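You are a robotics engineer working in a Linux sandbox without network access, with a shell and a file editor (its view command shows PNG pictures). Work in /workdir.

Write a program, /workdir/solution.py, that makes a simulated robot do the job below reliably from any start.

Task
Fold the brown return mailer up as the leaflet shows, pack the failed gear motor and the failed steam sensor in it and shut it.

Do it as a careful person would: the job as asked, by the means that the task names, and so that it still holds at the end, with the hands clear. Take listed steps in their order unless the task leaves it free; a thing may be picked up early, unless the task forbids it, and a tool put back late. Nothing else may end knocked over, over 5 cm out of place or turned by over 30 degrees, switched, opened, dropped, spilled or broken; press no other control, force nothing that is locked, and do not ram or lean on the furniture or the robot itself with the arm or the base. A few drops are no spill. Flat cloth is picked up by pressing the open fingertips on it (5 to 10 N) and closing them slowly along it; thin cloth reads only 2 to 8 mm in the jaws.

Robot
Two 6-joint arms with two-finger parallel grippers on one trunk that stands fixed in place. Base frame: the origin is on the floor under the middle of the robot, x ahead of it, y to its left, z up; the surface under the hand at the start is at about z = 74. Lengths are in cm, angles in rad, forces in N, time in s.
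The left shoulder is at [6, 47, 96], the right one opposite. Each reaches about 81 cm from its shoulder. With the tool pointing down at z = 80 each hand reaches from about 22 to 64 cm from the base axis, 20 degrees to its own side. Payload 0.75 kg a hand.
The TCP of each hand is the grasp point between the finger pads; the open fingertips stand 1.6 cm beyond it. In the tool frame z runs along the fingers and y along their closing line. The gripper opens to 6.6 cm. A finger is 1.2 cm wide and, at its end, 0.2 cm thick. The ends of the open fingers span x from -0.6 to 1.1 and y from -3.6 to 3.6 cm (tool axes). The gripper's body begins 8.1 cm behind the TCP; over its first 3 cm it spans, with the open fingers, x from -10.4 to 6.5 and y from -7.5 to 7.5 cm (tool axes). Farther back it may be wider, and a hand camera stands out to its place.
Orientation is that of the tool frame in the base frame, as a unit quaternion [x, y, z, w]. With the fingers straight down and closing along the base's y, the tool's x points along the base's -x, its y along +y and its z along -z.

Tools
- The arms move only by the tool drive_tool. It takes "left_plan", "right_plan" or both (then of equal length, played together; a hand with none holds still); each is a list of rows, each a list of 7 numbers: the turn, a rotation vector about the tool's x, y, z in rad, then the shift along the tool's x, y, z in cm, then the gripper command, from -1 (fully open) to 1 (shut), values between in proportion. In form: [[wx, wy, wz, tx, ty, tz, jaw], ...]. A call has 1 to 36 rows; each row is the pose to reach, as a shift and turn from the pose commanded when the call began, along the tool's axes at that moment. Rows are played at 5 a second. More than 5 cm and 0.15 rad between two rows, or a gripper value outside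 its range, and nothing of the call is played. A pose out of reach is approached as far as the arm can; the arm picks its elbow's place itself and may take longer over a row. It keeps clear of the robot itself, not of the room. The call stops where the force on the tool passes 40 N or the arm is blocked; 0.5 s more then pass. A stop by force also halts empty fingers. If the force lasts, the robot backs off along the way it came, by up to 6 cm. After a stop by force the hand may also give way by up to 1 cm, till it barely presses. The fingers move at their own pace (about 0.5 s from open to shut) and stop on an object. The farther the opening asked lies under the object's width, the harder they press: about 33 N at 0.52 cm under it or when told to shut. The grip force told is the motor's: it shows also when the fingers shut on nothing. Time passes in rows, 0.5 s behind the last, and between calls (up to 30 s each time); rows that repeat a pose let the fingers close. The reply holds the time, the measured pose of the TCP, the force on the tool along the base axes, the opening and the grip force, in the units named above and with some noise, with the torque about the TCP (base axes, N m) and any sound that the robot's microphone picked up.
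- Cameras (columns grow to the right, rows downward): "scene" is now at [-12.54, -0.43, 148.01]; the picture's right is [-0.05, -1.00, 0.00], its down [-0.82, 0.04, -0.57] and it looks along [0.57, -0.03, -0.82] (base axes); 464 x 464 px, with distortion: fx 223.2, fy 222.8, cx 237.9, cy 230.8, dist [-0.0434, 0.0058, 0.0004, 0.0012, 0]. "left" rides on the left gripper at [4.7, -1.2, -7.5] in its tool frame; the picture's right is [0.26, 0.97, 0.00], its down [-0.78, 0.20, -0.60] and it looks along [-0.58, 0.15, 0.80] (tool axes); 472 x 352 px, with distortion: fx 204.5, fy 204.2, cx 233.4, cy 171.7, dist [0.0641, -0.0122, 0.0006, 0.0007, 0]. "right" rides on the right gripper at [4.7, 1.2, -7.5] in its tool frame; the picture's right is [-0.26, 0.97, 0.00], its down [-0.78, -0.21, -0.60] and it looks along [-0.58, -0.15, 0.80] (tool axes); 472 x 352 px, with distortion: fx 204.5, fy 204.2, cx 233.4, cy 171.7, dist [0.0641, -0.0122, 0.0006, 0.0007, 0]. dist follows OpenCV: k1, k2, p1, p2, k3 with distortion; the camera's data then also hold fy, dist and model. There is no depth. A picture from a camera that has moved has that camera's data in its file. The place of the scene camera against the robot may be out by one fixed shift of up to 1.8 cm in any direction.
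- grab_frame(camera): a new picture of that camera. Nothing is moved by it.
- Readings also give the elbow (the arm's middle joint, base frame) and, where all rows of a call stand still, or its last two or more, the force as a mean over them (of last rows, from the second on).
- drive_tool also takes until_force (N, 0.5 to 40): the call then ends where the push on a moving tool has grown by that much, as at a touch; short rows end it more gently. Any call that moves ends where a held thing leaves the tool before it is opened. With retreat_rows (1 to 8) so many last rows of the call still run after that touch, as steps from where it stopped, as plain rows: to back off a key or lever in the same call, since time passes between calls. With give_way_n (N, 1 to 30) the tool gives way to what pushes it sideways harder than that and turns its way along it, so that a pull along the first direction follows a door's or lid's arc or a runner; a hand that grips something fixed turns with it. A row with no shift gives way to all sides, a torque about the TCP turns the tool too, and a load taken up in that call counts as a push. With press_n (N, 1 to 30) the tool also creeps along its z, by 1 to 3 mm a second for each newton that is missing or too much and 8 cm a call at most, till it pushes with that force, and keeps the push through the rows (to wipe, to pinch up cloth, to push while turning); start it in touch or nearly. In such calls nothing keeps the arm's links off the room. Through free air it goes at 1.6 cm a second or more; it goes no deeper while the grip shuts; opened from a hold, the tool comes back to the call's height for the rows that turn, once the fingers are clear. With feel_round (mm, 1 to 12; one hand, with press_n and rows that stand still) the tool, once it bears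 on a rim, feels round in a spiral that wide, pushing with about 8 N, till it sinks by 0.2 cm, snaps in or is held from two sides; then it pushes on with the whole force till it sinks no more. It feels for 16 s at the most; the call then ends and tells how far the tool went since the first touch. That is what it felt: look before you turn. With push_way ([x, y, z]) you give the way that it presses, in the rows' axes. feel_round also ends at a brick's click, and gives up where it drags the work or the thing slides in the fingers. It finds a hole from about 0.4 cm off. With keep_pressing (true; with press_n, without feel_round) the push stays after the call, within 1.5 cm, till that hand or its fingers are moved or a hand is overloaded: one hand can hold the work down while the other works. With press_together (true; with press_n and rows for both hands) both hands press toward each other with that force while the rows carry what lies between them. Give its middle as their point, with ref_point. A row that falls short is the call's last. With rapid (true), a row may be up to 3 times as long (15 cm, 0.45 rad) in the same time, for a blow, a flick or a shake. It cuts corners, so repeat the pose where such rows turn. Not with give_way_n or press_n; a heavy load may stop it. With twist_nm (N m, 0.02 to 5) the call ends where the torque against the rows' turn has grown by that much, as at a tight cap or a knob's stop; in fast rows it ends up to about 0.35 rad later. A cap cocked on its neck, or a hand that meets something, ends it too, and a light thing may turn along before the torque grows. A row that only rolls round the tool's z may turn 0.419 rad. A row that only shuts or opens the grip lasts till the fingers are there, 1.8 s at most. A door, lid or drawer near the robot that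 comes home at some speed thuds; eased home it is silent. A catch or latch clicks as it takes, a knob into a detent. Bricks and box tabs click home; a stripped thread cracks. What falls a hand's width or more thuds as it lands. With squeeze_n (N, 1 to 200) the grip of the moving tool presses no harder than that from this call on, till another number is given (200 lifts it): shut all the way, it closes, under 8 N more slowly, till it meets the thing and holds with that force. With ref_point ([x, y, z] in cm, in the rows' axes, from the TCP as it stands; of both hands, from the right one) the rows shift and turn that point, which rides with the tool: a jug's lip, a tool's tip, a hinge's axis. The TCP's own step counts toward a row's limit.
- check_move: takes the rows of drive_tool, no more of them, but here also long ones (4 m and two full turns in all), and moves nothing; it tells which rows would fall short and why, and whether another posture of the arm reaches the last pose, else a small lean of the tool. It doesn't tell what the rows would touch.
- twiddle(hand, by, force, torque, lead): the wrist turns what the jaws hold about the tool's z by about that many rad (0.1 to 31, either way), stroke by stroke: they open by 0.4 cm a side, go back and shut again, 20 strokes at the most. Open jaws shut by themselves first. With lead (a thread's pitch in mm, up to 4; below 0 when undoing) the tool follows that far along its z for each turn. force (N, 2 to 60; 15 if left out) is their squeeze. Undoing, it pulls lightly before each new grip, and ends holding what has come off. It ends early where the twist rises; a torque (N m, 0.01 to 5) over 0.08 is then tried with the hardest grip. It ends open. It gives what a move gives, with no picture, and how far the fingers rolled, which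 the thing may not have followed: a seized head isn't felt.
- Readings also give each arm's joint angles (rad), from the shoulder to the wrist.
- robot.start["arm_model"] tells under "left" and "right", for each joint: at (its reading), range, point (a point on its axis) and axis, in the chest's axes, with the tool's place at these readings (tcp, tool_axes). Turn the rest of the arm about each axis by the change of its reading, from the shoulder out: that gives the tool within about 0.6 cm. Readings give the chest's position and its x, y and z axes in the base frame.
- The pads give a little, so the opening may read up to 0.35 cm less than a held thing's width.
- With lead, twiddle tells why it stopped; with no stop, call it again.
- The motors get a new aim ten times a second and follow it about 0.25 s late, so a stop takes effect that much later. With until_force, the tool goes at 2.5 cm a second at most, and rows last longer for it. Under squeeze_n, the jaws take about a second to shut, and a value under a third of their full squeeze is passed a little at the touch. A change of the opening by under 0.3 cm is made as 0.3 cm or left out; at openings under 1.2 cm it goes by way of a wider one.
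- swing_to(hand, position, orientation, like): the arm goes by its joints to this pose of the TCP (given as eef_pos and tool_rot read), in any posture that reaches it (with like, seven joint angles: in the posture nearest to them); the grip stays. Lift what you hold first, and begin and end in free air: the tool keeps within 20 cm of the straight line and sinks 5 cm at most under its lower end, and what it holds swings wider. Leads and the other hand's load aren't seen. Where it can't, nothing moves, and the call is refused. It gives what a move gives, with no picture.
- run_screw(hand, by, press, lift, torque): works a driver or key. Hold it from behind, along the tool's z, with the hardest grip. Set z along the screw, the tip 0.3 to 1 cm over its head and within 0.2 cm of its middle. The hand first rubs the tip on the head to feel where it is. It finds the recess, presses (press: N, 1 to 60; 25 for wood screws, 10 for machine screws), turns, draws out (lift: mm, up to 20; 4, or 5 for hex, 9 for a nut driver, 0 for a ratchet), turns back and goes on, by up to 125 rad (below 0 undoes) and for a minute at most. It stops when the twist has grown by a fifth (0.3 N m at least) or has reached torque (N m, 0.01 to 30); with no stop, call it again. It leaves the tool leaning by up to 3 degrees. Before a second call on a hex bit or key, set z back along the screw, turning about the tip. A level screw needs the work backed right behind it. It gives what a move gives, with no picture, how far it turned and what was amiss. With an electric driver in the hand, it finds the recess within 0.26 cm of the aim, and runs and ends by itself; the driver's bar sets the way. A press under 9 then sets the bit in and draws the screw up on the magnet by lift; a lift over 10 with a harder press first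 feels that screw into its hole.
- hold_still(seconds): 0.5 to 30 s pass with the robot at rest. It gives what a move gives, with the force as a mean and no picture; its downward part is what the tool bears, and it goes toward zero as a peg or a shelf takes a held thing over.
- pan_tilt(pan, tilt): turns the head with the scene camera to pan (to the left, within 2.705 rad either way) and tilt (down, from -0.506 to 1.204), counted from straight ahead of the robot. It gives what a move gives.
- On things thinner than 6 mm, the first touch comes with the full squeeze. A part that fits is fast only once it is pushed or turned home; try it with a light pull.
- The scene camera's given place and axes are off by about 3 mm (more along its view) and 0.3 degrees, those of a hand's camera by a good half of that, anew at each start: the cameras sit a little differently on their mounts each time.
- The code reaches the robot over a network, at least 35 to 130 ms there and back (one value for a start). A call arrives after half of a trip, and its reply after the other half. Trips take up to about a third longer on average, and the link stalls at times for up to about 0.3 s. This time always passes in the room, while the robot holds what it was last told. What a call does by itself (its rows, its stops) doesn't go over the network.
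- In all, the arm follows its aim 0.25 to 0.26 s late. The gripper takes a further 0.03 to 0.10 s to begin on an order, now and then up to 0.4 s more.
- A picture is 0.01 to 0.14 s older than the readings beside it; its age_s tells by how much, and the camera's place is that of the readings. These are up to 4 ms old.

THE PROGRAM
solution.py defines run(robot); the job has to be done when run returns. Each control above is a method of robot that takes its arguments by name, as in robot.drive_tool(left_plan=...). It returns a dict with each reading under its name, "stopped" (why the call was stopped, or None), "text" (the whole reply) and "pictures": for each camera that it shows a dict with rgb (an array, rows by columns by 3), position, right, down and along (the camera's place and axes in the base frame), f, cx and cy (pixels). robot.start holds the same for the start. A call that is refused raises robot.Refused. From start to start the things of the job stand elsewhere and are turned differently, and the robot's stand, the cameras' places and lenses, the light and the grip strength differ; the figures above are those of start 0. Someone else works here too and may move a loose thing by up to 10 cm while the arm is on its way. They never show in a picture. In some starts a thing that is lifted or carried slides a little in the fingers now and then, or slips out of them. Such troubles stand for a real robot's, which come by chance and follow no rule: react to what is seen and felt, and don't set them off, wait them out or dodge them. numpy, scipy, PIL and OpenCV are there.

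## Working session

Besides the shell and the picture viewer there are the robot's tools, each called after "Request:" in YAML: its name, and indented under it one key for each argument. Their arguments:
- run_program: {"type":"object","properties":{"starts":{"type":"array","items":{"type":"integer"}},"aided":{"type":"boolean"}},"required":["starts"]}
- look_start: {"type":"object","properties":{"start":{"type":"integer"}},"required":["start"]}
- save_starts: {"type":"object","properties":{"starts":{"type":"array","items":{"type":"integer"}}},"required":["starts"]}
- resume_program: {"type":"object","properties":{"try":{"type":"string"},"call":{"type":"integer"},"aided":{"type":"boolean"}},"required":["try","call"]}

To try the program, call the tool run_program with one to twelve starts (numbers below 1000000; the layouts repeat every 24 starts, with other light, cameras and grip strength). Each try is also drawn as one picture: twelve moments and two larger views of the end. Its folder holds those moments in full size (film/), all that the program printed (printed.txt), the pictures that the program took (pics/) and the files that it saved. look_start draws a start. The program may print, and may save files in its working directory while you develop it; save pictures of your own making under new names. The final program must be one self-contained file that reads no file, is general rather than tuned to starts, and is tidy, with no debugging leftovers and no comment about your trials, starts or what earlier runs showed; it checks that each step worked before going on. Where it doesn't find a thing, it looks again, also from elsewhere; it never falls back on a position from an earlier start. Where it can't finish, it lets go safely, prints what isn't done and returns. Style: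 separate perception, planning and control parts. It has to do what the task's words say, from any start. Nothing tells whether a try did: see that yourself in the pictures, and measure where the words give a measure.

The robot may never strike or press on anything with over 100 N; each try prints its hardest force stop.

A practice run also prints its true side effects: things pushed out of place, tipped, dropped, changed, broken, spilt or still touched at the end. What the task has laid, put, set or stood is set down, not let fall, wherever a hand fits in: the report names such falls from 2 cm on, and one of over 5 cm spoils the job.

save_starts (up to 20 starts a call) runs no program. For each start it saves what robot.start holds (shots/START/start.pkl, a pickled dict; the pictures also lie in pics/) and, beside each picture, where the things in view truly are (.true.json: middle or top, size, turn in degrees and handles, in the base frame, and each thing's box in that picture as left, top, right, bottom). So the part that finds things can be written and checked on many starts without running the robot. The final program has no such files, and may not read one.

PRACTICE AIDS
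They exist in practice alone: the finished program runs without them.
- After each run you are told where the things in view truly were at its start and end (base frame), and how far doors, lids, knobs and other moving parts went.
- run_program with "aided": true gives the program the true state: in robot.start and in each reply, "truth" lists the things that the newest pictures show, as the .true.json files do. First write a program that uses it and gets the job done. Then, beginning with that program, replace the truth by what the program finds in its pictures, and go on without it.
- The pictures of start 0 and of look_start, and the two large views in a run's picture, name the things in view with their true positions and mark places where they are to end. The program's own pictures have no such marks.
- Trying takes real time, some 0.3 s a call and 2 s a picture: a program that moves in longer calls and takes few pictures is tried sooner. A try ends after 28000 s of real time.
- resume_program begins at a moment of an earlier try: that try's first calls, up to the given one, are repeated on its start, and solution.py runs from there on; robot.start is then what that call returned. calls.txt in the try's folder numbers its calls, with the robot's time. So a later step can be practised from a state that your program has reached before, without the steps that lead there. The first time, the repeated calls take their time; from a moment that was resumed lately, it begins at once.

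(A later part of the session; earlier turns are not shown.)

```bash
cd /workdir && cat src/d_plan.py src/e_ctl.py
```

```text
from c_see import *  #dev


# ---------------------------------------------------------------------------------------------------------------------
# Planning. Poses are given in the frame of a panel, with X mirrored for the left hand so that it points to that hand.
# ---------------------------------------------------------------------------------------------------------------------

FORE, AFT, INWARD = (0, -1, 0), (0, 1, 0), (-1, 0, 0)


def table_frame(point, heading):
    return Mailer(vec(*point[:2], TABLE), turn(UP, heading - 90))


def attitude(aim, pitch, roll, bank):
    """Tool axes: aim from +X towards +Y, pitch below level, roll about the fingers, bank about the aim."""
    return turn(UP, aim) @ turn([1, 0, 0], bank) @ turn([0, 1, 0], 90 + pitch) @ turn(UP, roll)


class Stance:
    """Poses of one hand on a panel. Aim 0 points across to the other arm's side, aim 90 towards the lid."""

    def __init__(self, hand, mailer, panel="floor"):
        self.hand = hand
        self.axes, self.origin = mailer.frames()[panel]
        self.mirror = vec(SIDE[hand], 1, 1)

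    def way(self, *v):
        return self.axes @ (self.mirror * v)

    def orientation(self, aim, pitch, roll=0, bank=0):
        if self.hand == RIGHT:
            aim, roll, bank = 180 - aim, -roll, -bank
        return self.axes @ attitude(aim, pitch, roll, bank)

    def tip_offset(self, R, opening, finger):
        """From the TCP to the fingertip that lies farthest along `finger` (None: between the tips)."""
        sign = 0 if finger is None else np.sign(R[:, 1] @ self.way(*finger))
        return R @ vec(0, sign * opening / 2, TIP_AHEAD)

    def __call__(self, tip, pose, opening=0.0, finger=None):
        R = self.orientation(*pose)
        return Goal(self.origin + self.way(*tip) - self.tip_offset(R, opening, finger), R, opening)

    def local(self, point):
        return self.mirror * (self.axes.T @ (point - self.origin))

    def tip(self, arm, finger=None):
        pose = arm.pose()
        return self.local(pose.p + self.tip_offset(pose.R, arm.width, finger))


@dataclass(frozen=True)
class Pinch:
    """A grip on a panel by its faces: the fingertips' place on the flat blank, and the fingers' slope to its X."""
    hand: str
    panel: str
    x: float
    y: float
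    slope: float

    def goal(self, mailer, opening=0.0):
        pose = (0, self.slope, 0, -90 * np.sign(self.y))
        return Stance(self.hand, mailer, self.panel)((self.x, self.y, MID), pose, opening)

    def as_taken(self, mailer, arm):
        x, y, _ = Stance(self.hand, mailer, self.panel).tip(arm)
        return replace(self, x=x, y=y)


def front_pinch(hand):
    return Pinch(hand, "front", 2.2, -8.8, 66)


def lid_pinch(hand):
    return Pinch(hand, "lid", 5.6, 11.58, 30)


def first_pinch(hand):
    return Pinch(hand, "front", 2.8, -8.7, 78)


DEEP_PINCH = Pinch(LEFT, "lid", 4.4, 16, 14)
WING_PINCH = Pinch(RIGHT, "right wing", 9.9, 16, 14)
OVERFOLD = 144
EDGE_CLAMP_Y = -4.38
EDGE_CLAMP_OPENING = 5.85  # any narrower, and the inner fingertip could get caught in the crease
LID_TOP = 6.2
ATTEMPTS = 4

# Places (x, y, heading) on the table where the right arm has room for each kind of work.
FRONT_WALL_PLACE = (34.5, -3, -20)
BACK_WALL_PLACE = (35, 3, 26)
FRONT_EAR_PLACE = (39, 0, 16)
BOX_PLACE = (36, 0, 0)
ASIDE = (43, -39, -55)

# The front corner (x, z) of the robot's base, and the x beyond which other things stand on the table.
BASE_CORNER = vec(17, 83)
BACK_OF_TABLE = 60

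SURVEY = [((15, 0, 16), (0, 85, 0)), ((15, 8, 14), (-15, 75, 0)), ((15, -4, 10), (5, 80, 20)),
          ((18, 0, 7), (0, 80, 70)), ((16, 2, 8), (-15, 60, 0)), ((20, 0, 10), (0, 55, -45)),
          ((14, 6, 9), (-25, 35, -30))]


def for_hand(hand, place):
    x, y, heading = place
    return x, y * SIDE[hand], heading * SIDE[hand]


def leeway(kin, goals):
    """How much room an arm has along these poses, of which 1 is ample."""
    try:
        q = kin.posture(goals[0], flipped=False)
    except Trouble:
        return -np.inf
    margins = [1]
    for goal in goals:
        q, miss = kin.solve(goal.p, goal.R, q)
        hull = np.vstack(body_hulls(goal))
        to_limits, wrist_bend = np.degrees(abs(kin.range - q[:, None]).min()), np.degrees(q[4])
        to_base = np.linalg.norm(np.maximum(hull[:, ::2] - BASE_CORNER, 0), axis=1).min()
        to_back = BACK_OF_TABLE - (hull[:, 0] - 0.15 * (hull[:, 2] - TABLE)).max()
        margins += [to_limits / 18 - miss, wrist_bend / 20, to_base / 3, 0.7 + to_back / 10]
    return min(margins)


def lookout(hand, mailer):
    """Where a free hand waits, clear of the mailer and with its camera on it."""
    return Stance(hand, mailer.levelled())((18, 0, 18), (0, 62), FULL_OPENING)


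def nearer_hand(point):
    return LEFT if point[1] > 0 else RIGHT


def in_the_way(point):
    return abs(point[1]) < 36 or point[0] > 49


def is_at(mailer, place, distance, degrees):
    return np.linalg.norm(mailer.origin[:2] - place[:2]) < distance and abs(mailer.heading - place[2]) < degrees


def search_poses(hand):
    """Poses from which a hand's camera sees its side of the table."""
    return [Stance(hand, table_frame((x, -y * SIDE[hand]), 0))((0, 0, 16), (0, 85), FULL_OPENING)
            for x, y in ((44, 42), (54, 40), (35, 42), (44, 54))]


def edge_clamp(stance, x, tilt, z=0.35, opening=FULL_OPENING):
    """One fingertip on the floor panel and the other at the front wall's edge, tilted so that the edge rises."""
    return stance((x, EDGE_CLAMP_Y, z), (0, 88, 0, -tilt), opening, AFT)


def plan_edge_clamp(kins, mailer):
    """The hand and the X at which to lift the front wall's edge."""
    def room(option):
        hand, x = option
        return leeway(kins[hand], [edge_clamp(Stance(hand, mailer), x, tilt) for tilt in (0, 15, 30)])

    return max([(hand, x) for x in (2.8, -2.8, 5.5, -5.5) for hand in SIDE], key=room)


def scoop(pinch, mailer, y, z):
    """The front finger at a point under the front wall, on its way to a pinch."""
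    return Stance(pinch.hand, mailer)((pinch.x, y, z), (0, pinch.slope, 0, 4), FULL_OPENING, FORE)


def scooping_path(pinch, mailer):
    """The front finger leans on the raised edge of the front wall and carries it up along its arc."""
    start, aft = mailer.angles["front"], Stance(pinch.hand, mailer).way(*AFT)
    return [scoop(pinch, mailer, -4.9 - 5.8 * cosd(angle), np.clip(5.8 * sind(angle) - 1.1, 0.2, 3.9))
            .pushing(np.interp(angle, (35, 75), (7, 2.5)) * aft) for angle in (start, *arc(start, 75))]


def thumb(hand, mailer, aim, x=3.0, z=0.3):
    """The shut fingers on the floor panel."""
    return Stance(hand, mailer)((x, 2.4, z), (aim, 55))


def plan_scoop(kins, mailer):
    """The hand that scoops the front wall up, and the aim of the one that holds the floor panel down."""
    def room(option):
        hand, aim = option
        return min(leeway(kins[hand], [scoop(first_pinch(hand), mailer, *tip) for tip in ((-11.2, 0.3), (-9, 4))]),
                   leeway(kins[OTHER[hand]], [thumb(OTHER[hand], mailer, aim, *tip) for tip in ((8, 9), (3, 0.3))]))

    return max([(hand, aim) for aim in (-10, -25, -40) for hand in SIDE], key=room)


def propped(mailer, lift):
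    """The mailer with its front crease lifted and the far end of the blank on the table."""
    level = mailer.levelled()
    tilt, crease = turn(level.axes[:, 0], -np.degrees(lift / 30.2)), level.axes @ vec(0, -4.9, 0)
    return replace(level, origin=level.origin + crease - tilt @ crease + lift * UP, axes=tilt @ level.axes)


def ear_bend(wall):
    """How far the back ear is bent while it leads its wall, so that the hand stays off the table and within reach."""
    return np.interp(wall, (0, 20, 45, 90, 143), (44, 40, 31, 4, -26))


def arc(start, end, step=4.0):
    return np.linspace(start, end, int(abs(end - start) / step) + 2)[1:]


@dataclass(frozen=True)
class Sweep:
    """Folds a side flap over onto its panel: one finger pushes it round, and then the jaws squeeze the two together."""
    panel: str
    crease: float
    y: float
    slope: float
    radius: float
    openings: tuple
    degrees_per_newton: float
    depth: float
    way_out: tuple

    def pushing_pose(self, stance, angle, gap, opening):
        tip = (self.crease + self.radius * cosd(angle) + gap * sind(angle), self.y,
               MID + self.radius * sind(angle) - gap * cosd(angle))
        return stance(tip, (0, self.slope, 0, -90 * np.sign(self.y)), opening, UP)

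    def approach(self, stance):
        behind = self.pushing_pose(stance, 0, 2.0, self.openings[0])
        return [behind.shifted(stance.way(5.5, 3.5 * np.sign(self.y), -0.4)), behind]

    def stroke(self, stance):
        return [self.pushing_pose(stance, angle, np.interp(angle, (0, 40), (0.9, 0.25)),
                                  np.interp(angle, (95, 125), self.openings))
                .pushing((0.5 + angle / self.degrees_per_newton) * stance.way(-sind(angle), 0, cosd(angle)))
                for angle in np.linspace(10, 125, 12)]

    def round_both(self, stance, opening):
        tip = (self.crease - self.depth, self.y, MID + opening / 2 - 0.18)
        return stance(tip, (0, self.slope, 0, -90 * np.sign(self.y)), opening)

    def squeeze(self, stance):
        return [self.round_both(stance, 2.2), self.round_both(stance, 1.3), self.round_both(stance, 0.8).opened(0)]

    def leave(self, stance):
        return [self.round_both(stance, opening).shifted(stance.way(out, up * np.sign(self.y), -0.3))
                for opening, out, up in self.way_out]


OVER_THE_EAR = ((2, 0, 0), (4.5, 0, 0), (5.3, 2.5, 3.2), (5.3, 8, 5))
EAR_SWEEPS = {"front": Sweep("front", 8, -8.3, 31, 3.0, (4.2, 3.3), 50, 2.25, OVER_THE_EAR),
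              "back": Sweep("back", 8, 8.3, 31, 3.0, (4.2, 3.3), 50, 2.25, OVER_THE_EAR)}
WING_SWEEP = Sweep("lid", 7.2, 16, 14, 3.4, (6.6, 4.5), 35, 2.7, ((3, 0, 0), (5.5, 1.5, 0), (6, 7, 2)))


def scraper(stance, x, z, pitch=40):
    """The shut fingers at a point of the side wall's cross-section."""
    return stance((x, -1, z), (0, pitch, -90))


def span(stance, upper, lower, bank=0):
    """The two fingertips at two points (X, Z) of the side wall's cross-section."""
    across, middle = vec(*lower) - upper, (vec(*lower) + upper) / 2
    pitch = np.degrees(np.arctan2(across[0], -across[1]))
    return stance((middle[0], -1.1, middle[1]), (0, pitch, -90, bank), np.linalg.norm(across))


def rolling_path(stance):
    """One finger keeps the outer wall upright while the other takes the inner wall over the top and down."""
    return [span(stance, *pose).pushing(stance.way(-2, 0, 0)) for pose in [
        ((6.3, 9), (10.3, 4.3)), ((4.4, 8), (8.5, 3.2)), ((4.1, 6), (8.5, 3.2), 7), ((4.3, 4.2), (8.5, 3), 15),
        ((5, 3.2), (8.5, 3), 19), ((6.2, 3), (8.5, 3), 19), ((6.9, 3), (8.5, 3), 19)]]


def on_doubled_wall(stance, pitch):
    return stance((8, -1.1, 3), (0, pitch, -90, 19))


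@dataclass(frozen=True)
class Grasp:
    """A grip on a part by its width. With a pitch under 90 the hand leans away from the frame's Y."""
    part: Part
    hand: str
    pitch: float

    def goal(self, frame, z, x=0.0, opening=0.0):
        return Stance(self.hand, frame)((x, 0, z), (90, self.pitch, 180), opening)

    def overview(self, frame):
        """The pose from which the hand's camera has the part in the middle of its picture."""
        goal = self.goal(frame, 0.5, opening=FULL_OPENING)
        return goal.backed(11).shifted(2.5 * goal.R[:, 0])


def plan_grasp(kins, part, middle, heading, targets, pitches):
    """The grip, the frame in which to take a part that lies so, and the target frame, that leave the most room."""
    def room(option):
        grasp, frame, target = option
        start, end = grasp.goal(frame, 0.5), grasp.goal(target, 2)
        path = [grasp.overview(frame), *[between(start, end, share) for share in np.linspace(0, 1, 7)]]
        return leeway(kins[hand], path) - abs(wrapped(frame.heading - target.heading)) / 1000

    hand = nearer_hand(middle)
    headings = (heading, heading + 180) if part.oblong else vec(0, -30, -55, -80) * SIDE[hand]
    return max([(Grasp(part, hand, pitch), table_frame(middle, heading), target)
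                for pitch in pitches for heading in headings for target in targets], key=room)


def places_aside(hand):
    """Two frames for a part that is set down beside the work; it lies the same way in both."""
    *point, heading = for_hand(hand, ASIDE)
    return [table_frame(point, heading), table_frame(point, heading + 180)]


def flap_point(hand, mailer, lid, flap, along, gap):
    """A point so far along the tuck flap and off its outer face, in the floor's frame."""
    R, t = mailer.folded({"lid": lid, "flap": flap}).frames()["flap"]
    return Stance(hand, mailer).local(R @ vec(0, 20.18 + along, MID - gap) + t)


def flap_push(hand, mailer, angle, gap):
    """The front finger behind the tuck flap, which stands at this angle; the lid gives a little on the way."""
    lid, along = np.interp(angle, (0, 15, 70, 110), (0, 6, 6, 2)), np.interp(angle, (50, 120), (3.9, 3.2))
    tip = flap_point(hand, mailer, lid, angle, along, gap)
    return Stance(hand, mailer)(tip, (0, 60, 0, -4), np.interp(angle, (90, 120), (6.6, 4.4)), FORE)


def on_lid(stance, z):
    """The shut fingers over the front edge of the shut lid."""
    return stance((0, -3.2, z), (0, 76))


def straddle(hand, mailer, lid, flap):
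    """One fingertip on the tuck flap and the other on the back of the lid."""
    bank = min(32, lid - (180 - flap) / 2 + 12)
    stance, front = Stance(hand, mailer), flap_point(hand, mailer, lid, flap, 3.2, 0.15)
    R, t = mailer.folded({"lid": lid}).frames()["lid"]
    normal, across = stance.axes.T @ R[:, 2], vec(0, cosd(bank), sind(bank))
    opening = (stance.local(t) - front) @ normal / (across @ normal)
    return stance(front + across * opening / 2, (0, np.interp(lid, (5, 45), (60, 74)), 0, bank), opening)
from d_plan import *  #dev


# ---------------------------------------------------------------------------------------------------------------------
# Control
# ---------------------------------------------------------------------------------------------------------------------

class Stopped(Trouble):
    """The robot has cut a move short."""


class Arm:
    """One arm: its readings, its calibration, and what it was last told."""
    FRICTION_LAG = vec(1.5, 11, 7.5, 2, 4, 1) * 1e-3
    STIFFNESS = vec(60, 240, 210, 30, 100, 15) * 100
    NEWTONS_PER_CM = 12

    def __init__(self, name, start):
        self.name = name
        self.kin = Kinematics(start["arm_model"][name], np.round(start["chest position"], 1))
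        self.offset = np.zeros(6)
        self.read(start)
        self.opening = self.width
        self.relax()

    def read(self, reply):
        self.q = np.array(reply[self.name + "_joint angles"])[Kinematics.JOINTS]
        self.read_p = np.array(reply[self.name + "_eef_pos"])
        self.read_R = Rotation.from_quat(reply[self.name + "_tool_rot"]).as_matrix()
        self.width = reply[self.name + "_gripper_width"]

    def pose(self):
        """Where the tool truly is."""
        D, t = self.kin.displacement(self.q, self.offset)
        return Goal(D @ self.read_p + t, D @ self.read_R, self.opening)

    def rebase(self):
        """Takes the present pose as the goal; the force that the tool exerts stays."""
        self.goal, self.goal_q = self.pose().pushing(self.goal.force), self.q + self.offset
        D, t = self.kin.displacement(self.q, self.lead())
        self.command = Goal(D @ self.read_p + t, D @ self.read_R, self.opening)

    def relax(self):
        """Notes that the robot has made the present pose the commanded one."""
        self.goal, self.lag = self.pose(), np.zeros(6)
        self.rebase()

    def lead(self):
        """By how much the joints' aim has to lie beyond their goal, against friction and for the goal's force."""
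        return self.lag + self.kin.chain(self.goal_q)[2][:3].T @ self.goal.force / self.STIFFNESS

    def command_for(self, goal):
        """The pose to command so that the tool truly comes to rest at the goal."""
        q, miss = self.kin.solve(goal.p, goal.R, self.goal_q)
        require(miss < 0.5, f"the {self.name} hand cannot reach {goal.p.round(1)}")
        self.lag = np.clip(self.lag + 3 * (q - self.goal_q), -self.FRICTION_LAG, self.FRICTION_LAG)
        self.goal, self.goal_q = goal, q
        D, t = self.kin.displacement(q, self.lead() - self.offset)
        return Goal(D @ goal.p + t, D @ goal.R, goal.opening)


def as_row(start, pose):
    jaws = np.clip(1 - 2 * pose.opening / FULL_OPENING, -1, 1)
    return [float(value) for value in (*rotvec(start.R.T @ pose.R), *start.R.T @ (pose.p - start.p), jaws)]


def as_lists(paths):
    return {name: [path] if isinstance(path, Goal) else list(path) for name, path in paths.items()}


def subdivided(starts, paths, length, angle):
    """Paths that are played together, with poses put in so that no step exceeds so many cm or rad."""
    fine = {name: [starts[name]] for name in paths}
    for i in range(max(map(len, paths.values()))):
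        legs = {name: (fine[name][-1], path[min(i, len(path) - 1)]) for name, path in paths.items()}
        count = int(max(max(np.linalg.norm(b.p - a.p) / length, np.linalg.norm(rotvec(a.R.T @ b.R)) / angle,
                            np.linalg.norm(b.force - a.force) / 8) for a, b in legs.values())) + 1
        for name, (a, b) in legs.items():
            fine[name] += [between(a, b, k / count) for k in range(1, count + 1)]
    return {name: path[1:] for name, path in fine.items()}


class Hands:
    """Moves the two tools through true poses."""
    ROWS_PER_CALL = 36

    def __init__(self, robot):
        self.robot = robot
        self.arms = {name: Arm(name, robot.start) for name in SIDE}
        self.clicks = 0

    def __getitem__(self, name):
        return self.arms[name]

    def call(self, tool, **arguments):
        try:
            reply = getattr(self.robot, tool)(**arguments)
        except self.robot.Refused as refusal:
            for arm in self.arms.values():
                arm.rebase()
            raise Trouble(f"the robot refused {tool}: {refusal}") from refusal
        self.clicks += "click" in reply["text"]
        for arm in self.arms.values():
            if arm.name + "_eef_pos" in reply:
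                arm.read(reply)
            if reply.get("stopped") or any(key.startswith(arm.name + " hand out of reach") for key in reply):
                arm.relax()
        if reply.get("stopped"):
            raise Stopped(reply["stopped"])
        return reply

    def move(self, paths, step=3.0, **options):
        """Plays goals, one or a list for each hand, in rows of at most so many cm."""
        arms = {name: self[name] for name in paths}
        goals = subdivided({name: arm.goal for name, arm in arms.items()}, as_lists(paths), step, 0.11)
        try:
            commands = {name: list(map(arm.command_for, goals[name])) for name, arm in arms.items()}
        except Trouble:
            for arm in arms.values():
                arm.rebase()
            raise
        rows = subdivided({name: arm.command for name, arm in arms.items()}, commands, 4.9, 0.147)
        for first in range(0, max(map(len, rows.values())), self.ROWS_PER_CALL):
            plans = {}
            for name, arm in arms.items():
                part = rows[name][first:first + self.ROWS_PER_CALL]
                plans[name + "_plan"] = [as_row(arm.command, pose) for pose in part]
                arm.command, arm.opening = part[-1], part[-1].opening
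            self.call("drive_tool", **plans, **options)

    def reach(self, paths, step=3.0, within=0.15, corrections=1):
        """Like move, but corrects until the tools are measured to be at the last goals."""
        paths = as_lists(paths)
        for _ in range(1 + corrections):
            for name in paths:
                self[name].rebase()
            self.move(paths, step)
            paths = {name: path[-1:] for name, path in paths.items() if self.miss(name, path[-1]) > within}
            if not paths:
                break

    def descend(self, name, goal, heights):
        """Comes down to a goal by way of these heights above it, and corrects at each without turning back."""
        for height in (*heights, 0):
            self.reach({name: goal.shifted(height * UP)}, corrections=0)

    def miss(self, name, goal):
        pose = self[name].pose()
        return max(np.linalg.norm(pose.p - goal.p), 4 * np.linalg.norm(rotvec(pose.R.T @ goal.R)))

    def press(self, name, way, newtons, rows=8, shift=(0, 0, 0), path=None, **options):
        """Pushes along a direction with a force, and meanwhile shifts or moves as a path does from its start."""
        arm = self[name]
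        here, q = arm.pose(), arm.q
        path = path or [here.shifted(np.asarray(shift) * k / rows) for k in range(rows + 1)]
        plan = [as_row(here, Goal(here.p + goal.p - path[0].p, goal.R @ path[0].R.T @ here.R, goal.opening))
                for goal in path[1:]]
        arm.opening = path[-1].opening
        self.call("drive_tool", **{name + "_plan": plan}, push_way=list(map(float, here.R.T @ unit(way))),
                  press_n=newtons, **options)
        arm.lag = np.clip(arm.lag + 3 * (arm.q - q), -arm.FRICTION_LAG, arm.FRICTION_LAG)
        arm.rebase()
        if options.get("keep_pressing"):
            arm.command = arm.command.shifted(unit(way) * newtons / arm.NEWTONS_PER_CM)

    def swing(self, name, goal, flipped=False):
        """Goes to a pose by the joints, with the wrist bent the usual way or flipped."""
        arm = self[name]
        q = arm.kin.posture(goal, flipped)
        D, t = arm.kin.displacement(q, -arm.offset)
        self.call("swing_to", hand=name, position=list(map(float, D @ goal.p + t)),
                  orientation=list(map(float, Rotation.from_matrix(D @ goal.R).as_quat())),
                  like=list(map(float, np.insert(q - arm.offset, 2, 0))))
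        arm.relax()

    def wait(self, seconds):
        self.call("hold_still", seconds=seconds)
```

```bash
cd /workdir && head -c 29000 src/f_job.py
```

```text
from e_ctl import *  #dev


# ---------------------------------------------------------------------------------------------------------------------
# The job
# ---------------------------------------------------------------------------------------------------------------------

def trials(**ranges):
    """Sets of crease angles to try, each with one crease varied."""
    return [{name: angle} for name, angles in ranges.items() for angle in angles]


class Bench:
    """What all steps share: the hands, the eyes, and the one hand that may be holding the mailer."""

    def __init__(self, robot):
        self.hands = Hands(robot)
        self.kins = {hand: self.hands[hand].kin for hand in SIDE}
        self.eyes = Eyes(self.hands)
        self.pinch = None
        self.rest = None
        self.load = None

    @property
    def mailer(self):
        return self.eyes.mailer

    def free_hands(self):
        return [hand for hand in SIDE if not (self.pinch and self.pinch.hand == hand)]

    def look(self, cameras=None, **options):
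        return self.eyes.look(self.free_hands() if cameras is None else cameras, **options)

    def park(self, *hands):
        self.hands.reach({hand: lookout(hand, self.mailer) for hand in hands or self.free_hands()}, 4, corrections=0)

    def require_card(self, hand, layers=1):
        width = self.hands[hand].width
        require(abs(width + 0.08 - layers * CARD) < 0.16, f"the {hand} jaws hold {width} cm instead of the card")

    def close_on(self, pinch, goal):
        self.hands.move({pinch.hand: [goal.opened(0)] * 2})
        self.require_card(pinch.hand)

    def take(self, pinch):
        """Gets hold of the mailer by a panel that stands up."""
        if self.pinch and (self.pinch.hand, self.pinch.panel) == (pinch.hand, pinch.panel):
            return
        self.release()
        goal = pinch.goal(self.look(), 3.5)
        self.hands.reach({pinch.hand: [goal.backed(12), goal.backed(7.5)]}, within=0.4)
        self.hands.reach({pinch.hand: goal}, step=2, within=0.2)
        self.close_on(pinch, goal)
        self.pinch, self.rest = pinch, goal.opened(0)

    def carry(self, place, angles, bearing=12):
        """Takes the held mailer to a place, sets the held panel's angle, and bears down on it."""
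        hand, here = self.pinch.hand, self.mailer
        there = here.placed(*place).folded(angles)
        if is_at(here, place, 1.2, 3):
            there = here.levelled().folded(angles)
        else:
            self.hands.move({hand: self.rest.shifted(0.6 * UP)})
            self.hands.move({hand: self.pinch.goal(there).shifted(0.6 * UP), OTHER[hand]: lookout(OTHER[hand], there)},
                            step=1.5)
        self.rest, self.eyes.mailer = self.pinch.goal(there), there
        self.hands.reach({hand: self.rest})
        self.bear(bearing)

    def bear(self, newtons):
        self.hands.move({self.pinch.hand: self.rest.pushing(newtons * DOWN)})
        self.require_card(self.pinch.hand, 2 if self.pinch is WING_PINCH else 1)

    def release(self):
        """Lets go of the mailer where it stands on the table."""
        if not self.pinch:
            return
        pinch, self.pinch = self.pinch, None
        if pinch is WING_PINCH:
            self.hands.move({pinch.hand: self.rest})
            self.hands.move({pinch.hand: WING_SWEEP.leave(Stance(pinch.hand, self.mailer, "lid"))}, step=1.5)
            self.park(pinch.hand)
        else:
            self.hands.move({pinch.hand: self.rest})
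            self.withdraw(pinch.hand, 3.0)

    def withdraw(self, hand, opening):
        """Opens the jaws, draws the hand back along its fingers, and takes it to its lookout."""
        arm = self.hands[hand]
        if arm.goal.force.any():
            self.work(hand, arm.goal.pushing(0 * UP))
        arm.rebase()
        loose = arm.goal.opened(opening)
        self.work(hand, [loose, loose], squeeze_n=200)
        back = loose.backed(8).shifted(UP)
        stance = Stance(hand, self.mailer.levelled())
        x, _, z = stance.local(back.tip)
        self.hands.move({hand: [back, back.shifted(stance.way(max(0, 17 - x), 0, max(0, 13 - z)))]})
        if arm.q[4] < 0:
            self.hands.swing(hand, lookout(hand, self.mailer))
        self.park(hand)


class Job(Bench):
    """The steps of the leaflet."""

    def survey(self):
        """Finds the blank and calibrates the arms and the cameras on it."""
        hands, eyes = self.hands, self.eyes
        aside = {hand: hands[hand].pose() for hand in SIDE}
        hands.move({hand: replace(pose, p=vec(38, -30 * SIDE[hand], max(pose.p[2], TABLE + 22)))
                    for hand, pose in aside.items()}, step=4)
        eyes.find_blank()
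        blank, views = self.mailer, [eyes.scene]
        centred = blank.placed(*np.clip(blank.origin[:2], (35, -8), (42, 8)), 0)
        for tip, pose in SURVEY:
            hands.move({hand: Stance(hand, centred)(tip, pose, FULL_OPENING) for hand in SIDE}, step=4)
            views += [eyes.view(hand) for hand in SIDE]
        self.park()
        eyes.find_blank()
        require(np.linalg.norm(self.mailer.origin - blank.origin) < 0.3
                and abs(self.mailer.heading - blank.heading) < 1, "the mailer was moved during the survey")
        eyes.calibrate(views + [eyes.scene])

    def lift_front_edge(self):
        """Clamps the front wall between a fingertip at its edge and one on the floor panel, and rocks it up."""
        hand, x = plan_edge_clamp(self.kins, self.mailer.levelled())
        hands, arm = self.hands, self.hands[hand]

        def pose(tilt, z=0.35, opening=FULL_OPENING):
            return edge_clamp(stance, x, tilt, z, opening)

        stance = Stance(hand, self.mailer.levelled())
        hands.move({hand: [pose(-2, 12), pose(-2, 4)]})
        stance = Stance(hand, self.eyes.sight(hand))
        for _ in range(3):
            hands.descend(hand, pose(-2, 0.55), (1.8, 0.8))
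            if np.linalg.norm(stance.tip(arm, AFT)[1:] - (EDGE_CLAMP_Y, 0.5)) < 0.2:
                break
            hands.move({hand: pose(-2, 4)})
        hands.move({hand: pose(-2).pushing(20 * DOWN)})
        hands.move({hand: [arm.goal.opened(EDGE_CLAMP_OPENING)] * 3}, squeeze_n=12)
        hands.move({hand: [pose(tilt, opening=arm.width).opened(EDGE_CLAMP_OPENING).pushing(20 * DOWN)
                           for tilt in np.linspace(-2, 33, 11)]}, squeeze_n=20)
        hands.move({hand: arm.goal.shifted(0.3 * UP).pushing(0 * UP)})
        loose = arm.goal.opened(FULL_OPENING)
        hands.move({hand: [loose.shifted(0.5 * UP), loose.shifted(3 * UP).backed(1)]}, step=1, squeeze_n=200)
        self.park(hand)

    def scoop_front_wall(self):
        """With the floor panel held down, one finger slides under the front wall and up along it to a pinch."""
        hands, blank = self.hands, self.mailer.levelled()
        hand, aim = plan_scoop(self.kins, blank)
        other, pinch = OTHER[hand], first_pinch(hand)
        on_floor = partial(thumb, other, blank, aim)
        hands.move({hand: [scoop(pinch, blank, -11.4, z) for z in (12, 3.5)], other: on_floor(8, 9)})
        seen = self.eyes.sight(hand)
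        stance = Stance(hand, seen)
        hands.reach({other: on_floor(z=1.65)}, within=0.3)
        hands.move({other: on_floor(z=0.9)}, step=0.3)
        hands.press(other, DOWN, 20, rows=6, keep_pressing=True)
        hands.descend(hand, scoop(pinch, seen, -11.2, 0.4), (1.6, 0.7))
        hands.move({hand: scooping_path(pinch, seen)}, step=0.4)
        upright = blank.folded({"front": 85})
        narrowing = stance((pinch.x, -6.2, 4.2), (0, pinch.slope), 2.5, FORE).pushing(stance.way(*AFT))
        hands.move({hand: [narrowing, pinch.goal(upright, 1.0), pinch.goal(upright)]}, step=0.5)
        hands.move({other: [hands[other].pose().shifted(UP), on_floor(9, 9), lookout(other, upright)]})
        self.require_card(hand)
        self.eyes.expect({"front": 85})
        self.pinch = pinch.as_taken(upright, hands[hand])
        self.rest = self.pinch.goal(upright)

    def overfold(self, shape, start, newtons):
        """Takes the held wall far over and keeps it there, so that it springs back to upright."""
        hand = self.pinch.hand
        self.hands.move({hand: [self.pinch.goal(shape(a)).pushing(newtons * DOWN) for a in arc(start, OVERFOLD)]})
        self.require_card(hand)
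        self.hands.wait(15)
        self.hands.move({hand: [self.pinch.goal(shape(a)).pushing(newtons * (a - 85) / 60 * DOWN)
                                for a in arc(OVERFOLD, 85)]})
        self.rest, self.eyes.mailer = self.pinch.goal(shape(85)), shape(85)
        self.require_card(hand)

    def take_front_wall(self):
        """Gets hold of the raised front wall, unless a hand has it already."""
        if not self.pinch:
            self.take(replace(first_pinch(plan_scoop(self.kins, self.look().levelled())[0]), y=-9.3))

    def fold_front_wall(self):
        unknown = trials(front=range(0, 100, 6))
        self.eyes.expect({"front": self.look(unknown=unknown).angles["front"]})
        if self.mailer.angles["front"] < 9:
            self.lift_front_edge()
            self.eyes.expect({"front": self.look(unknown=unknown).angles["front"]})
            require(self.mailer.angles["front"] >= 9, "the front wall's edge did not come up")
        if self.mailer.angles["front"] < 55:
            self.scoop_front_wall()
        self.take_front_wall()
        hand = self.pinch.hand
        self.carry(for_hand(hand, FRONT_WALL_PLACE), {"front": 82}, bearing=4)
        self.pinch = replace(self.pinch, x=self.pinch.as_taken(self.look(), self.hands[hand]).x)
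        level = self.mailer.levelled()
        self.overfold(lambda angle: level.folded({"front": angle}), 82, 8)
        self.eyes.expect({"front": 85})

    def fold_back_wall(self):
        """One hand props the blank up, so that the other one gets at the back wall's ear and leads the wall round."""
        self.take_front_wall()
        hands, prop, start = self.hands, self.pinch, self.eyes.usual["back"]
        holder, hand = prop.hand, OTHER[prop.hand]
        ear = Pinch(hand, hand + " back ear", 8.5, 8.5, 28)

        def shape(base, lift, angle, front=85):
            return propped(base, lift).folded({"front": front, "back": angle, ear.panel: ear_bend(angle)})

        lift, base = np.interp(start, (5, 40), (4.8, 0)), self.mailer.placed(*for_hand(holder, BACK_WALL_PLACE))
        hands.move({holder: self.rest.shifted(UP)})
        self.rest = prop.goal(shape(base, 0, start))
        hands.move({holder: prop.goal(shape(base, 1.5, start, 82)), hand: lookout(hand, base)}, step=1.5)
        hands.reach({holder: prop.goal(shape(base, lift, start, 74))}, within=0.2)
        self.require_card(holder)
        self.eyes.mailer = propped(base, lift)
        self.eyes.expect({"front": 74})
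        seen = self.look(aloft=True)
        outward = Stance(hand, seen.levelled()).way(1, 0, 0)
        goal = ear.goal(seen.folded({ear.panel: ear_bend(start)}), 5.0)
        hands.swing(hand, goal.shifted(8 * outward + 7 * UP), flipped=True)
        hands.reach({hand: goal.shifted(4 * outward + 2 * UP).opened(FULL_OPENING).backed(3)}, within=0.4)
        seen = self.look(aloft=True)
        goal = ear.goal(seen.folded({ear.panel: ear_bend(start)}), 5.0)
        hands.reach({hand: [goal.shifted(6.5 * outward + 1.5 * UP), goal.shifted(6.5 * outward + 0.3 * UP), goal]},
                    step=1.5, within=0.2)
        self.close_on(ear, goal)

        base, prop, raised = seen.levelled(), prop.as_taken(seen, hands[holder]), max(start, 45)
        shapes = [shape(base, lift * left, np.interp(share, (0, 1), (start, raised)), 80)
                  for left, share in ((0.62, 1 / 3), (0.25, 2 / 3), (0, 1))]
        hands.move({hand: map(ear.goal, shapes), holder: map(prop.goal, shapes)}, step=0.7)
        self.require_card(hand)
        raised = max(raised, 60)
        self.rest, self.eyes.mailer = prop.goal(shapes[-1]), shape(base, 0, raised)
        hands.move({hand: ear.goal(self.mailer).pushing(2 * DOWN)})
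        self.release()
        self.pinch, self.rest = ear, ear.goal(self.mailer)
        self.overfold(lambda angle: shape(base, 0, angle), raised, 4)
        self.eyes.expect({"front": 85, "back": 85})
        self.release()
        self.check_walls()

    def check_walls(self):
        seen = self.look(unknown=trials(back=range(0, 100, 8)))
        self.eyes.expect({wall: seen.angles[wall] for wall in ("front", "back")})
        require(seen.angles["back"] > 76, "the back wall does not stay up")

    def sweep(self, hand, sweep):
        stance = Stance(hand, self.look(), sweep.panel)
        self.hands.reach({hand: sweep.approach(stance)}, within=0.25)
        self.hands.move({hand: sweep.stroke(stance) + sweep.squeeze(stance)}, step=0.7)
        self.require_card(hand, 2)
        return stance

    def fold_ear(self, hand, wall):
        self.take((front_pinch if wall == "front" else lid_pinch)(OTHER[hand]))
        self.carry(for_hand(hand, FRONT_EAR_PLACE) if wall == "front" else BOX_PLACE, {wall: 84})
        stance = self.sweep(hand, EAR_SWEEPS[wall])
        self.hands.move({hand: EAR_SWEEPS[wall].leave(stance)}, step=1.2)
        self.eyes.expect({f"{hand} {wall} ear": 88})
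        self.park(hand)

    def raise_side_wall(self, hand):
        """The mailer is lifted so that the shut fingers get under its side; they then push the side upright."""
        hands, holder, stance = self.hands, self.pinch.hand, Stance(hand, self.mailer.levelled())
        hands.move({hand: scraper(stance, 23, 12, 46)})
        hands.move({hand: scraper(stance, 23, 6, 46), holder: self.rest.shifted(3.5 * UP)})
        hands.reach({hand: scraper(stance, 22, 1.4, 46), holder: self.rest.shifted(3.5 * UP)}, within=0.25)
        self.require_card(holder)
        hands.move({hand: scraper(stance, 19, 1.3, 46)}, step=0.5)
        hands.move({hand: scraper(stance, 18.3, 2.6, 42), holder: self.rest}, step=0.5)
        self.bear(10)
        hands.move({hand: [scraper(stance, *point) for point in ((17.2, 4.5), (14.8, 7.2), (11.8, 8.8), (8.5, 9.2))]},
                   step=1)
        outer = hand + " outer"
        require(self.look([], unknown=[{outer: angle} for angle in (0, 40, 85)]).angles[outer] > 65,
                f"the {hand} side wall did not come up")

    def work(self, hand, path, **options):
        """A move of jaws that are not meant to keep hold of anything; it goes on if something slides out of them."""
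        for _ in range(3):
            try:
                return self.hands.move({hand: path}, **options)
            except Stopped as stop:
                require("left the tool" in str(stop), str(stop))
                self.bear(10)
        raise Trouble("the side wall keeps sliding out of the fingers")

    def seat_tab(self, hand, stance):
        """Squeezes the doubled wall, rocks it to ease its tab over the floor, and draws it down until it clicks."""
        shut, clicks = on_doubled_wall(stance, 90), self.hands.clicks
        along = shut.R[:, 2]
        for squeeze in (24, 200, 200):
            self.work(hand, [shut] * 3, squeeze_n=squeeze)
            if self.hands.clicks == clicks:
                self.work(hand, [on_doubled_wall(stance, pitch) for pitch in (85, 80, 80, 80, 85, 90)])
            for depth in (0.5, 1.0, 1.4):
                if self.hands.clicks == clicks and self.hands[hand].width < 1.2:
                    self.work(hand, shut.shifted(depth * along).pushing(20 * along), step=0.15)
            if self.hands.clicks > clicks:
                return
            self.work(hand, [self.hands[hand].goal.opened(1.8).pushing(0 * UP)] * 2 + [shut.opened(1.8)])

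    def roll_side_wall(self, hand):
        creases = [f"{hand} {name}" for name in ("outer", "top", "inner")]
        states = [dict(zip(creases, angles)) for angles in ((0, 0, 0), (20, 0, 0), (40, 5, 5), (50, 30, 10),
                                                            (55, 55, 50), (90, 80, 99))]
        self.take(lid_pinch(OTHER[hand]))
        self.carry(BOX_PLACE, {"back": 85})
        seen = self.look(unknown=states)
        self.eyes.expect({name: seen.angles[name] for name in creases})
        if seen.angles[creases[1]] + seen.angles[creases[2]] < 60:
            self.raise_side_wall(hand)
        else:
            stance = Stance(hand, seen.levelled())
            self.hands.move({hand: [span(stance, (17, 12), (21, 7)), span(stance, (11.5, 9.5), (15.5, 4.4))]})
        stance = Stance(hand, self.mailer.levelled())
        for goal in rolling_path(stance):
            self.work(hand, goal, step=0.5)
        self.seat_tab(hand, stance)
        self.eyes.expect(states[-1])
        self.withdraw(hand, 2.2)
        seen = self.look(unknown=states)
        self.eyes.expect({name: seen.angles[name] for name in creases})
        require(seen.angles[creases[0]] > 80, f"the {hand} side wall is not locked")
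        self.eyes.expect({**states[-1], f"{hand} front ear": 90, f"{hand} back ear": 90})

    def set_for_packing(self):
        self.eyes.expect({"front": 89, "back": 89})
        self.take(lid_pinch(RIGHT))
        self.carry(BOX_PLACE, {"back": 89}, bearing=0)
        self.release()

    def locate(self, part):
        """The middle and heading of a part on the table; the hands go looking if the head does not see it."""
        def sighting(camera):
            return find_part(self.eyes.view(camera), part, vec(44, 0), 55)

        found, usual = sighting("scene"), LEFT if part.place < 0 else RIGHT
        for hand in (usual, OTHER[usual]):
            if not found:
                for pose in search_poses(hand):
                    self.hands.move({hand: pose}, step=4)
                    found = sighting(hand) or sighting("scene")
                    if found:
                        break
                self.park(hand)
        require(found, f"the {part.name} is not to be seen")
        return found

    def pick(self, grasp, frame):
        """Takes a part from the table and lifts it a little."""
        hands, hand, part = self.hands, grasp.hand, grasp.part
        hands.swing(hand, grasp.overview(frame).shifted(3 * UP))
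        goal = grasp.overview(frame)
        for look in range(4):
            hands.reach({hand: goal}, within=0.3)
            found = find_part(self.eyes.view(hand), part, frame.origin, 14)
            require(found, f"the {part.name} is no longer where it was")
            before, turned = frame, wrapped(found[1] - frame.heading, 180) * part.oblong
            frame = table_frame(found[0], frame.heading + turned)
            if look and np.linalg.norm(frame.origin - before.origin) < 0.7 and abs(turned) < 10:
                break
            goal = grasp.goal(frame, 4.5, opening=FULL_OPENING)
        hands.reach({hand: [grasp.goal(frame, z, opening=FULL_OPENING) for z in (3, 0.55)]}, step=1.5)
        hands.move({hand: [grasp.goal(frame, 0.55)] * 2})
        self.load = grasp
        self.require_load()
        hands.move({hand: grasp.goal(frame, 1.8)})

    def require_load(self):
        part = self.load.part
        require(abs(self.hands[self.load.hand].width + 0.13 - part.width) < 0.5, f"the {part.name} is not in the jaws")

    def set_down(self, goal, clearance):
        """Lowers the load to a goal, lets go of it and rises clear."""
        hands, hand = self.hands, self.load.hand
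        hands.reach({hand: goal.shifted(1.2 * UP)}, step=1.5)
        hands.move({hand: goal}, step=0.4)
        self.require_load()
        loose, self.load = goal.opened(self.load.part.width + 0.7), None
        hands.move({hand: [loose] * 2})
        hands.move({hand: loose.shifted(clearance * UP)})

    def put_aside(self, target):
        """Sets the load down on the table beside the work."""
        hand = self.load.hand
        here, goal = self.hands[hand].goal, self.load.goal(target, 0.55)
        height = TABLE + 10 if abs(here.p[1]) < 16 else here.p[2]
        self.hands.move({hand: [pose.shifted((height - pose.p[2]) * UP) for pose in (here, goal)]}, step=2)
        self.set_down(goal, 12)
        self.hands.swing(hand, lookout(hand, self.mailer))

    def make_room(self, part):
        middle, heading = self.locate(part)
        if in_the_way(middle):
            grasp, frame, target = plan_grasp(self.kins, part, middle, heading, places_aside(nearer_hand(middle)),
                                              pitches=(90, 76, 108))
            self.pick(grasp, frame)
            self.put_aside(target)

    def pack(self, part):
        grasp, frame, _ = plan_grasp(self.kins, part, *self.locate(part), [self.mailer.levelled()], pitches=[76])
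        self.pick(grasp, frame)
        hands, hand, place = self.hands, grasp.hand, part.place * SIDE[grasp.hand]

        def pose(x, z, opening=0.0):
            return grasp.goal(self.mailer.levelled(), z, x, opening)

        hands.move({hand: pose(18, 2.2)}, step=2)
        self.look([OTHER[hand]])
        self.require_load()
        hands.reach({hand: [pose(15, 8.2), pose(place, 8.2)]}, step=2, within=0.2)
        self.require_load()
        self.set_down(pose(place, 0.8), 9)
        hands.move({hand: pose(place, 10, FULL_OPENING)})
        packed = lies_in_box(self.eyes.view(hand), self.mailer, part)
        hands.move({hand: pose(22, 14, FULL_OPENING)})
        hands.swing(hand, lookout(hand, self.mailer))
        require(packed, f"the {part.name} is not to be seen in the box")

    def hold_by_wing(self):
        """Folds the right wing and keeps it squeezed against the lid."""
        if self.pinch is WING_PINCH:
            return
        if self.eyes.usual["left wing"] == 0:
            self.take(DEEP_PINCH)
            self.carry(BOX_PLACE, {"back": 89}, bearing=8)
        stance = self.sweep(RIGHT, WING_SWEEP)
        self.eyes.expect({"right wing": 172})
        rest = WING_SWEEP.squeeze(stance)[-1]
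        self.hands.move({RIGHT: rest.pushing(8 * DOWN)})
        self.release()
        self.pinch, self.rest = WING_PINCH, rest

    def fold_wings(self):
        self.hold_by_wing()
        stance = self.sweep(LEFT, WING_SWEEP)
        self.hands.wait(2)
        self.hands.move({LEFT: WING_SWEEP.leave(stance)}, step=1.5)
        self.eyes.expect({"left wing": 92})
        self.park(LEFT)

    def fold_flap(self):
        """One finger pushes the tuck flap over while the other hand steadies the lid; the jaws then span both."""
        hands, hand = self.hands, LEFT
        self.hold_by_wing()
        box = self.look().levelled()
        stance = Stance(hand, box)
        behind = flap_push(hand, box, 0, 2.0)
        hands.reach({hand: [behind.shifted(stance.way(10, 1, 6)), behind.shifted(stance.way(0, 1, 4)), behind]},
                    within=0.3)
        pushes, braces = [], []
        for angle in np.linspace(10, 120, 12):
            force = (1.5 + angle / 25) * stance.way(0, -cosd(angle), -sind(angle))
            pushes.append(flap_push(hand, box, angle, np.interp(angle, (0, 40), (0.7, 0.2))).pushing(force))
            braces.append(self.rest.pushing(stance.way(0, np.interp(angle, (0, 20, 60, 120), (0, 3, 4, -2)), -8)))
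        hands.move({hand: pushes, RIGHT: braces}, step=0.7)
        hands.move({hand: [straddle(hand, box, 3, 122)] * 2, RIGHT: self.rest.pushing(4 * DOWN)}, step=0.5)
        self.release()
        self.eyes.expect({"right wing": 105})
        seen = self.look([RIGHT], unknown=trials(flap=range(0, 130, 15)))
        self.eyes.expect({"flap": 60})
        require(seen.angles["flap"] > 95, "the tuck flap is not folded")

    def lower_lid(self):
        """Keeps the tuck flap folded while the lid comes down, until the flap is behind the front wall."""
        hands, hand, box = self.hands, LEFT, self.mailer.levelled()
        stance = Stance(hand, box)
        for lid, flap in ((15, 122), (30, 122), (45, 122), (57, 120), (65, 116), (72, 110)):
            self.work(hand, straddle(hand, box, lid, flap).pushing(4 * DOWN), step=0.5)
        _, y, z = stance.tip(hands[hand], AFT)
        hands[hand].rebase()
        for height, bank, step in ((z, 20, 0.5), (5.9, 5, 0.2), (10, 5, 0.7)):
            self.work(hand, stance((0, y, height), (0, 74, 0, bank), FULL_OPENING, AFT), step=step)
        self.eyes.expect({"lid": 85, "flap": 92, "right wing": 100})
        self.park()

    def press_lid(self):
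        """Pushes the lid's front edge down until it is level with the walls."""
        stance = Stance(LEFT, self.mailer.levelled())
        self.hands.reach({LEFT: [on_lid(stance, 12), on_lid(stance, 8.5)]})
        for newtons in (3, 7, 11, 15):
            self.hands.move({LEFT: on_lid(stance, LID_TOP).pushing(newtons * DOWN)}, step=0.3)
            level = stance.tip(self.hands[LEFT])[2] < LID_TOP + 0.15
            if level:
                break
        self.hands.move({LEFT: on_lid(stance, 10)}, step=1)
        self.park()
        require(level, "the lid does not go down")

    def lid_angle(self):
        seen = self.look(unknown=trials(lid=range(90, -1, -6)))
        self.eyes.expect({"lid": seen.angles["lid"]})
        return seen.angles["lid"]

    def shut_lid(self):
        if self.eyes.usual["lid"] < 25:
            self.fold_flap()
            self.lower_lid()
        require(self.lid_angle() > 65, "the tuck flap has not gone in")
        self.press_lid()
        require(self.lid_angle() > 80, "the lid does not stay shut")

    def recover(self):
        """Brings both hands back to their lookouts after a failed attempt."""
        if self.load and abs(self.hands[self.load.hand].width - self.load.part.width) < 1:
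            self.put_aside(places_aside(self.load.hand)[0])
        self.load = None
        for hand in self.free_hands():
            self.withdraw(hand, min(max(self.hands[hand].width + 1, 3), FULL_OPENING))
        self.release()

    def steps(self):
        return [("find the mailer", self.survey),
                *[(f"move the {part.name} out of the way", partial(self.make_room, part)) for part in PARTS],
                ("fold the front wall up", self.fold_front_wall),
                ("fold the back wall up", self.fold_back_wall),
                *[(f"fold the {hand} {wall} ear in", partial(self.fold_ear, hand, wall))
                  for wall in ("front", "back") for hand in (LEFT, RIGHT)],
                *[(f"roll the {hand} side wall in", partial(self.roll_side_wall, hand)) for hand in (RIGHT, LEFT)],
                ("set the box straight", self.set_for_packing),
                *[(f"pack the {part.name}", partial(self.pack, part)) for part in PARTS],
                ("fold the wings", self.fold_wings),
                ("shut the lid", self.shut_lid)]

    def attempt(self, name, step):
        for _ in range(ATTEMPTS):
            try:
                step()
                return True
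            except Trouble as trouble:
                print(f"Could not {name}: {trouble}.")
            try:
                self.recover()
            except Trouble as trouble:
                print(f"Could not draw back: {trouble}.")
        return False


def run(robot):
    job = Job(robot)
    steps = job.steps()
    while steps and job.attempt(*steps[0]):
        steps.pop(0)
    print("Not done: " + "; ".join(name for name, _ in steps) + "." if steps else "The mailer is packed and shut.")
```

```bash
cd /workdir && tail -c +29001 src/f_job.py
```

```text
(no output)
```

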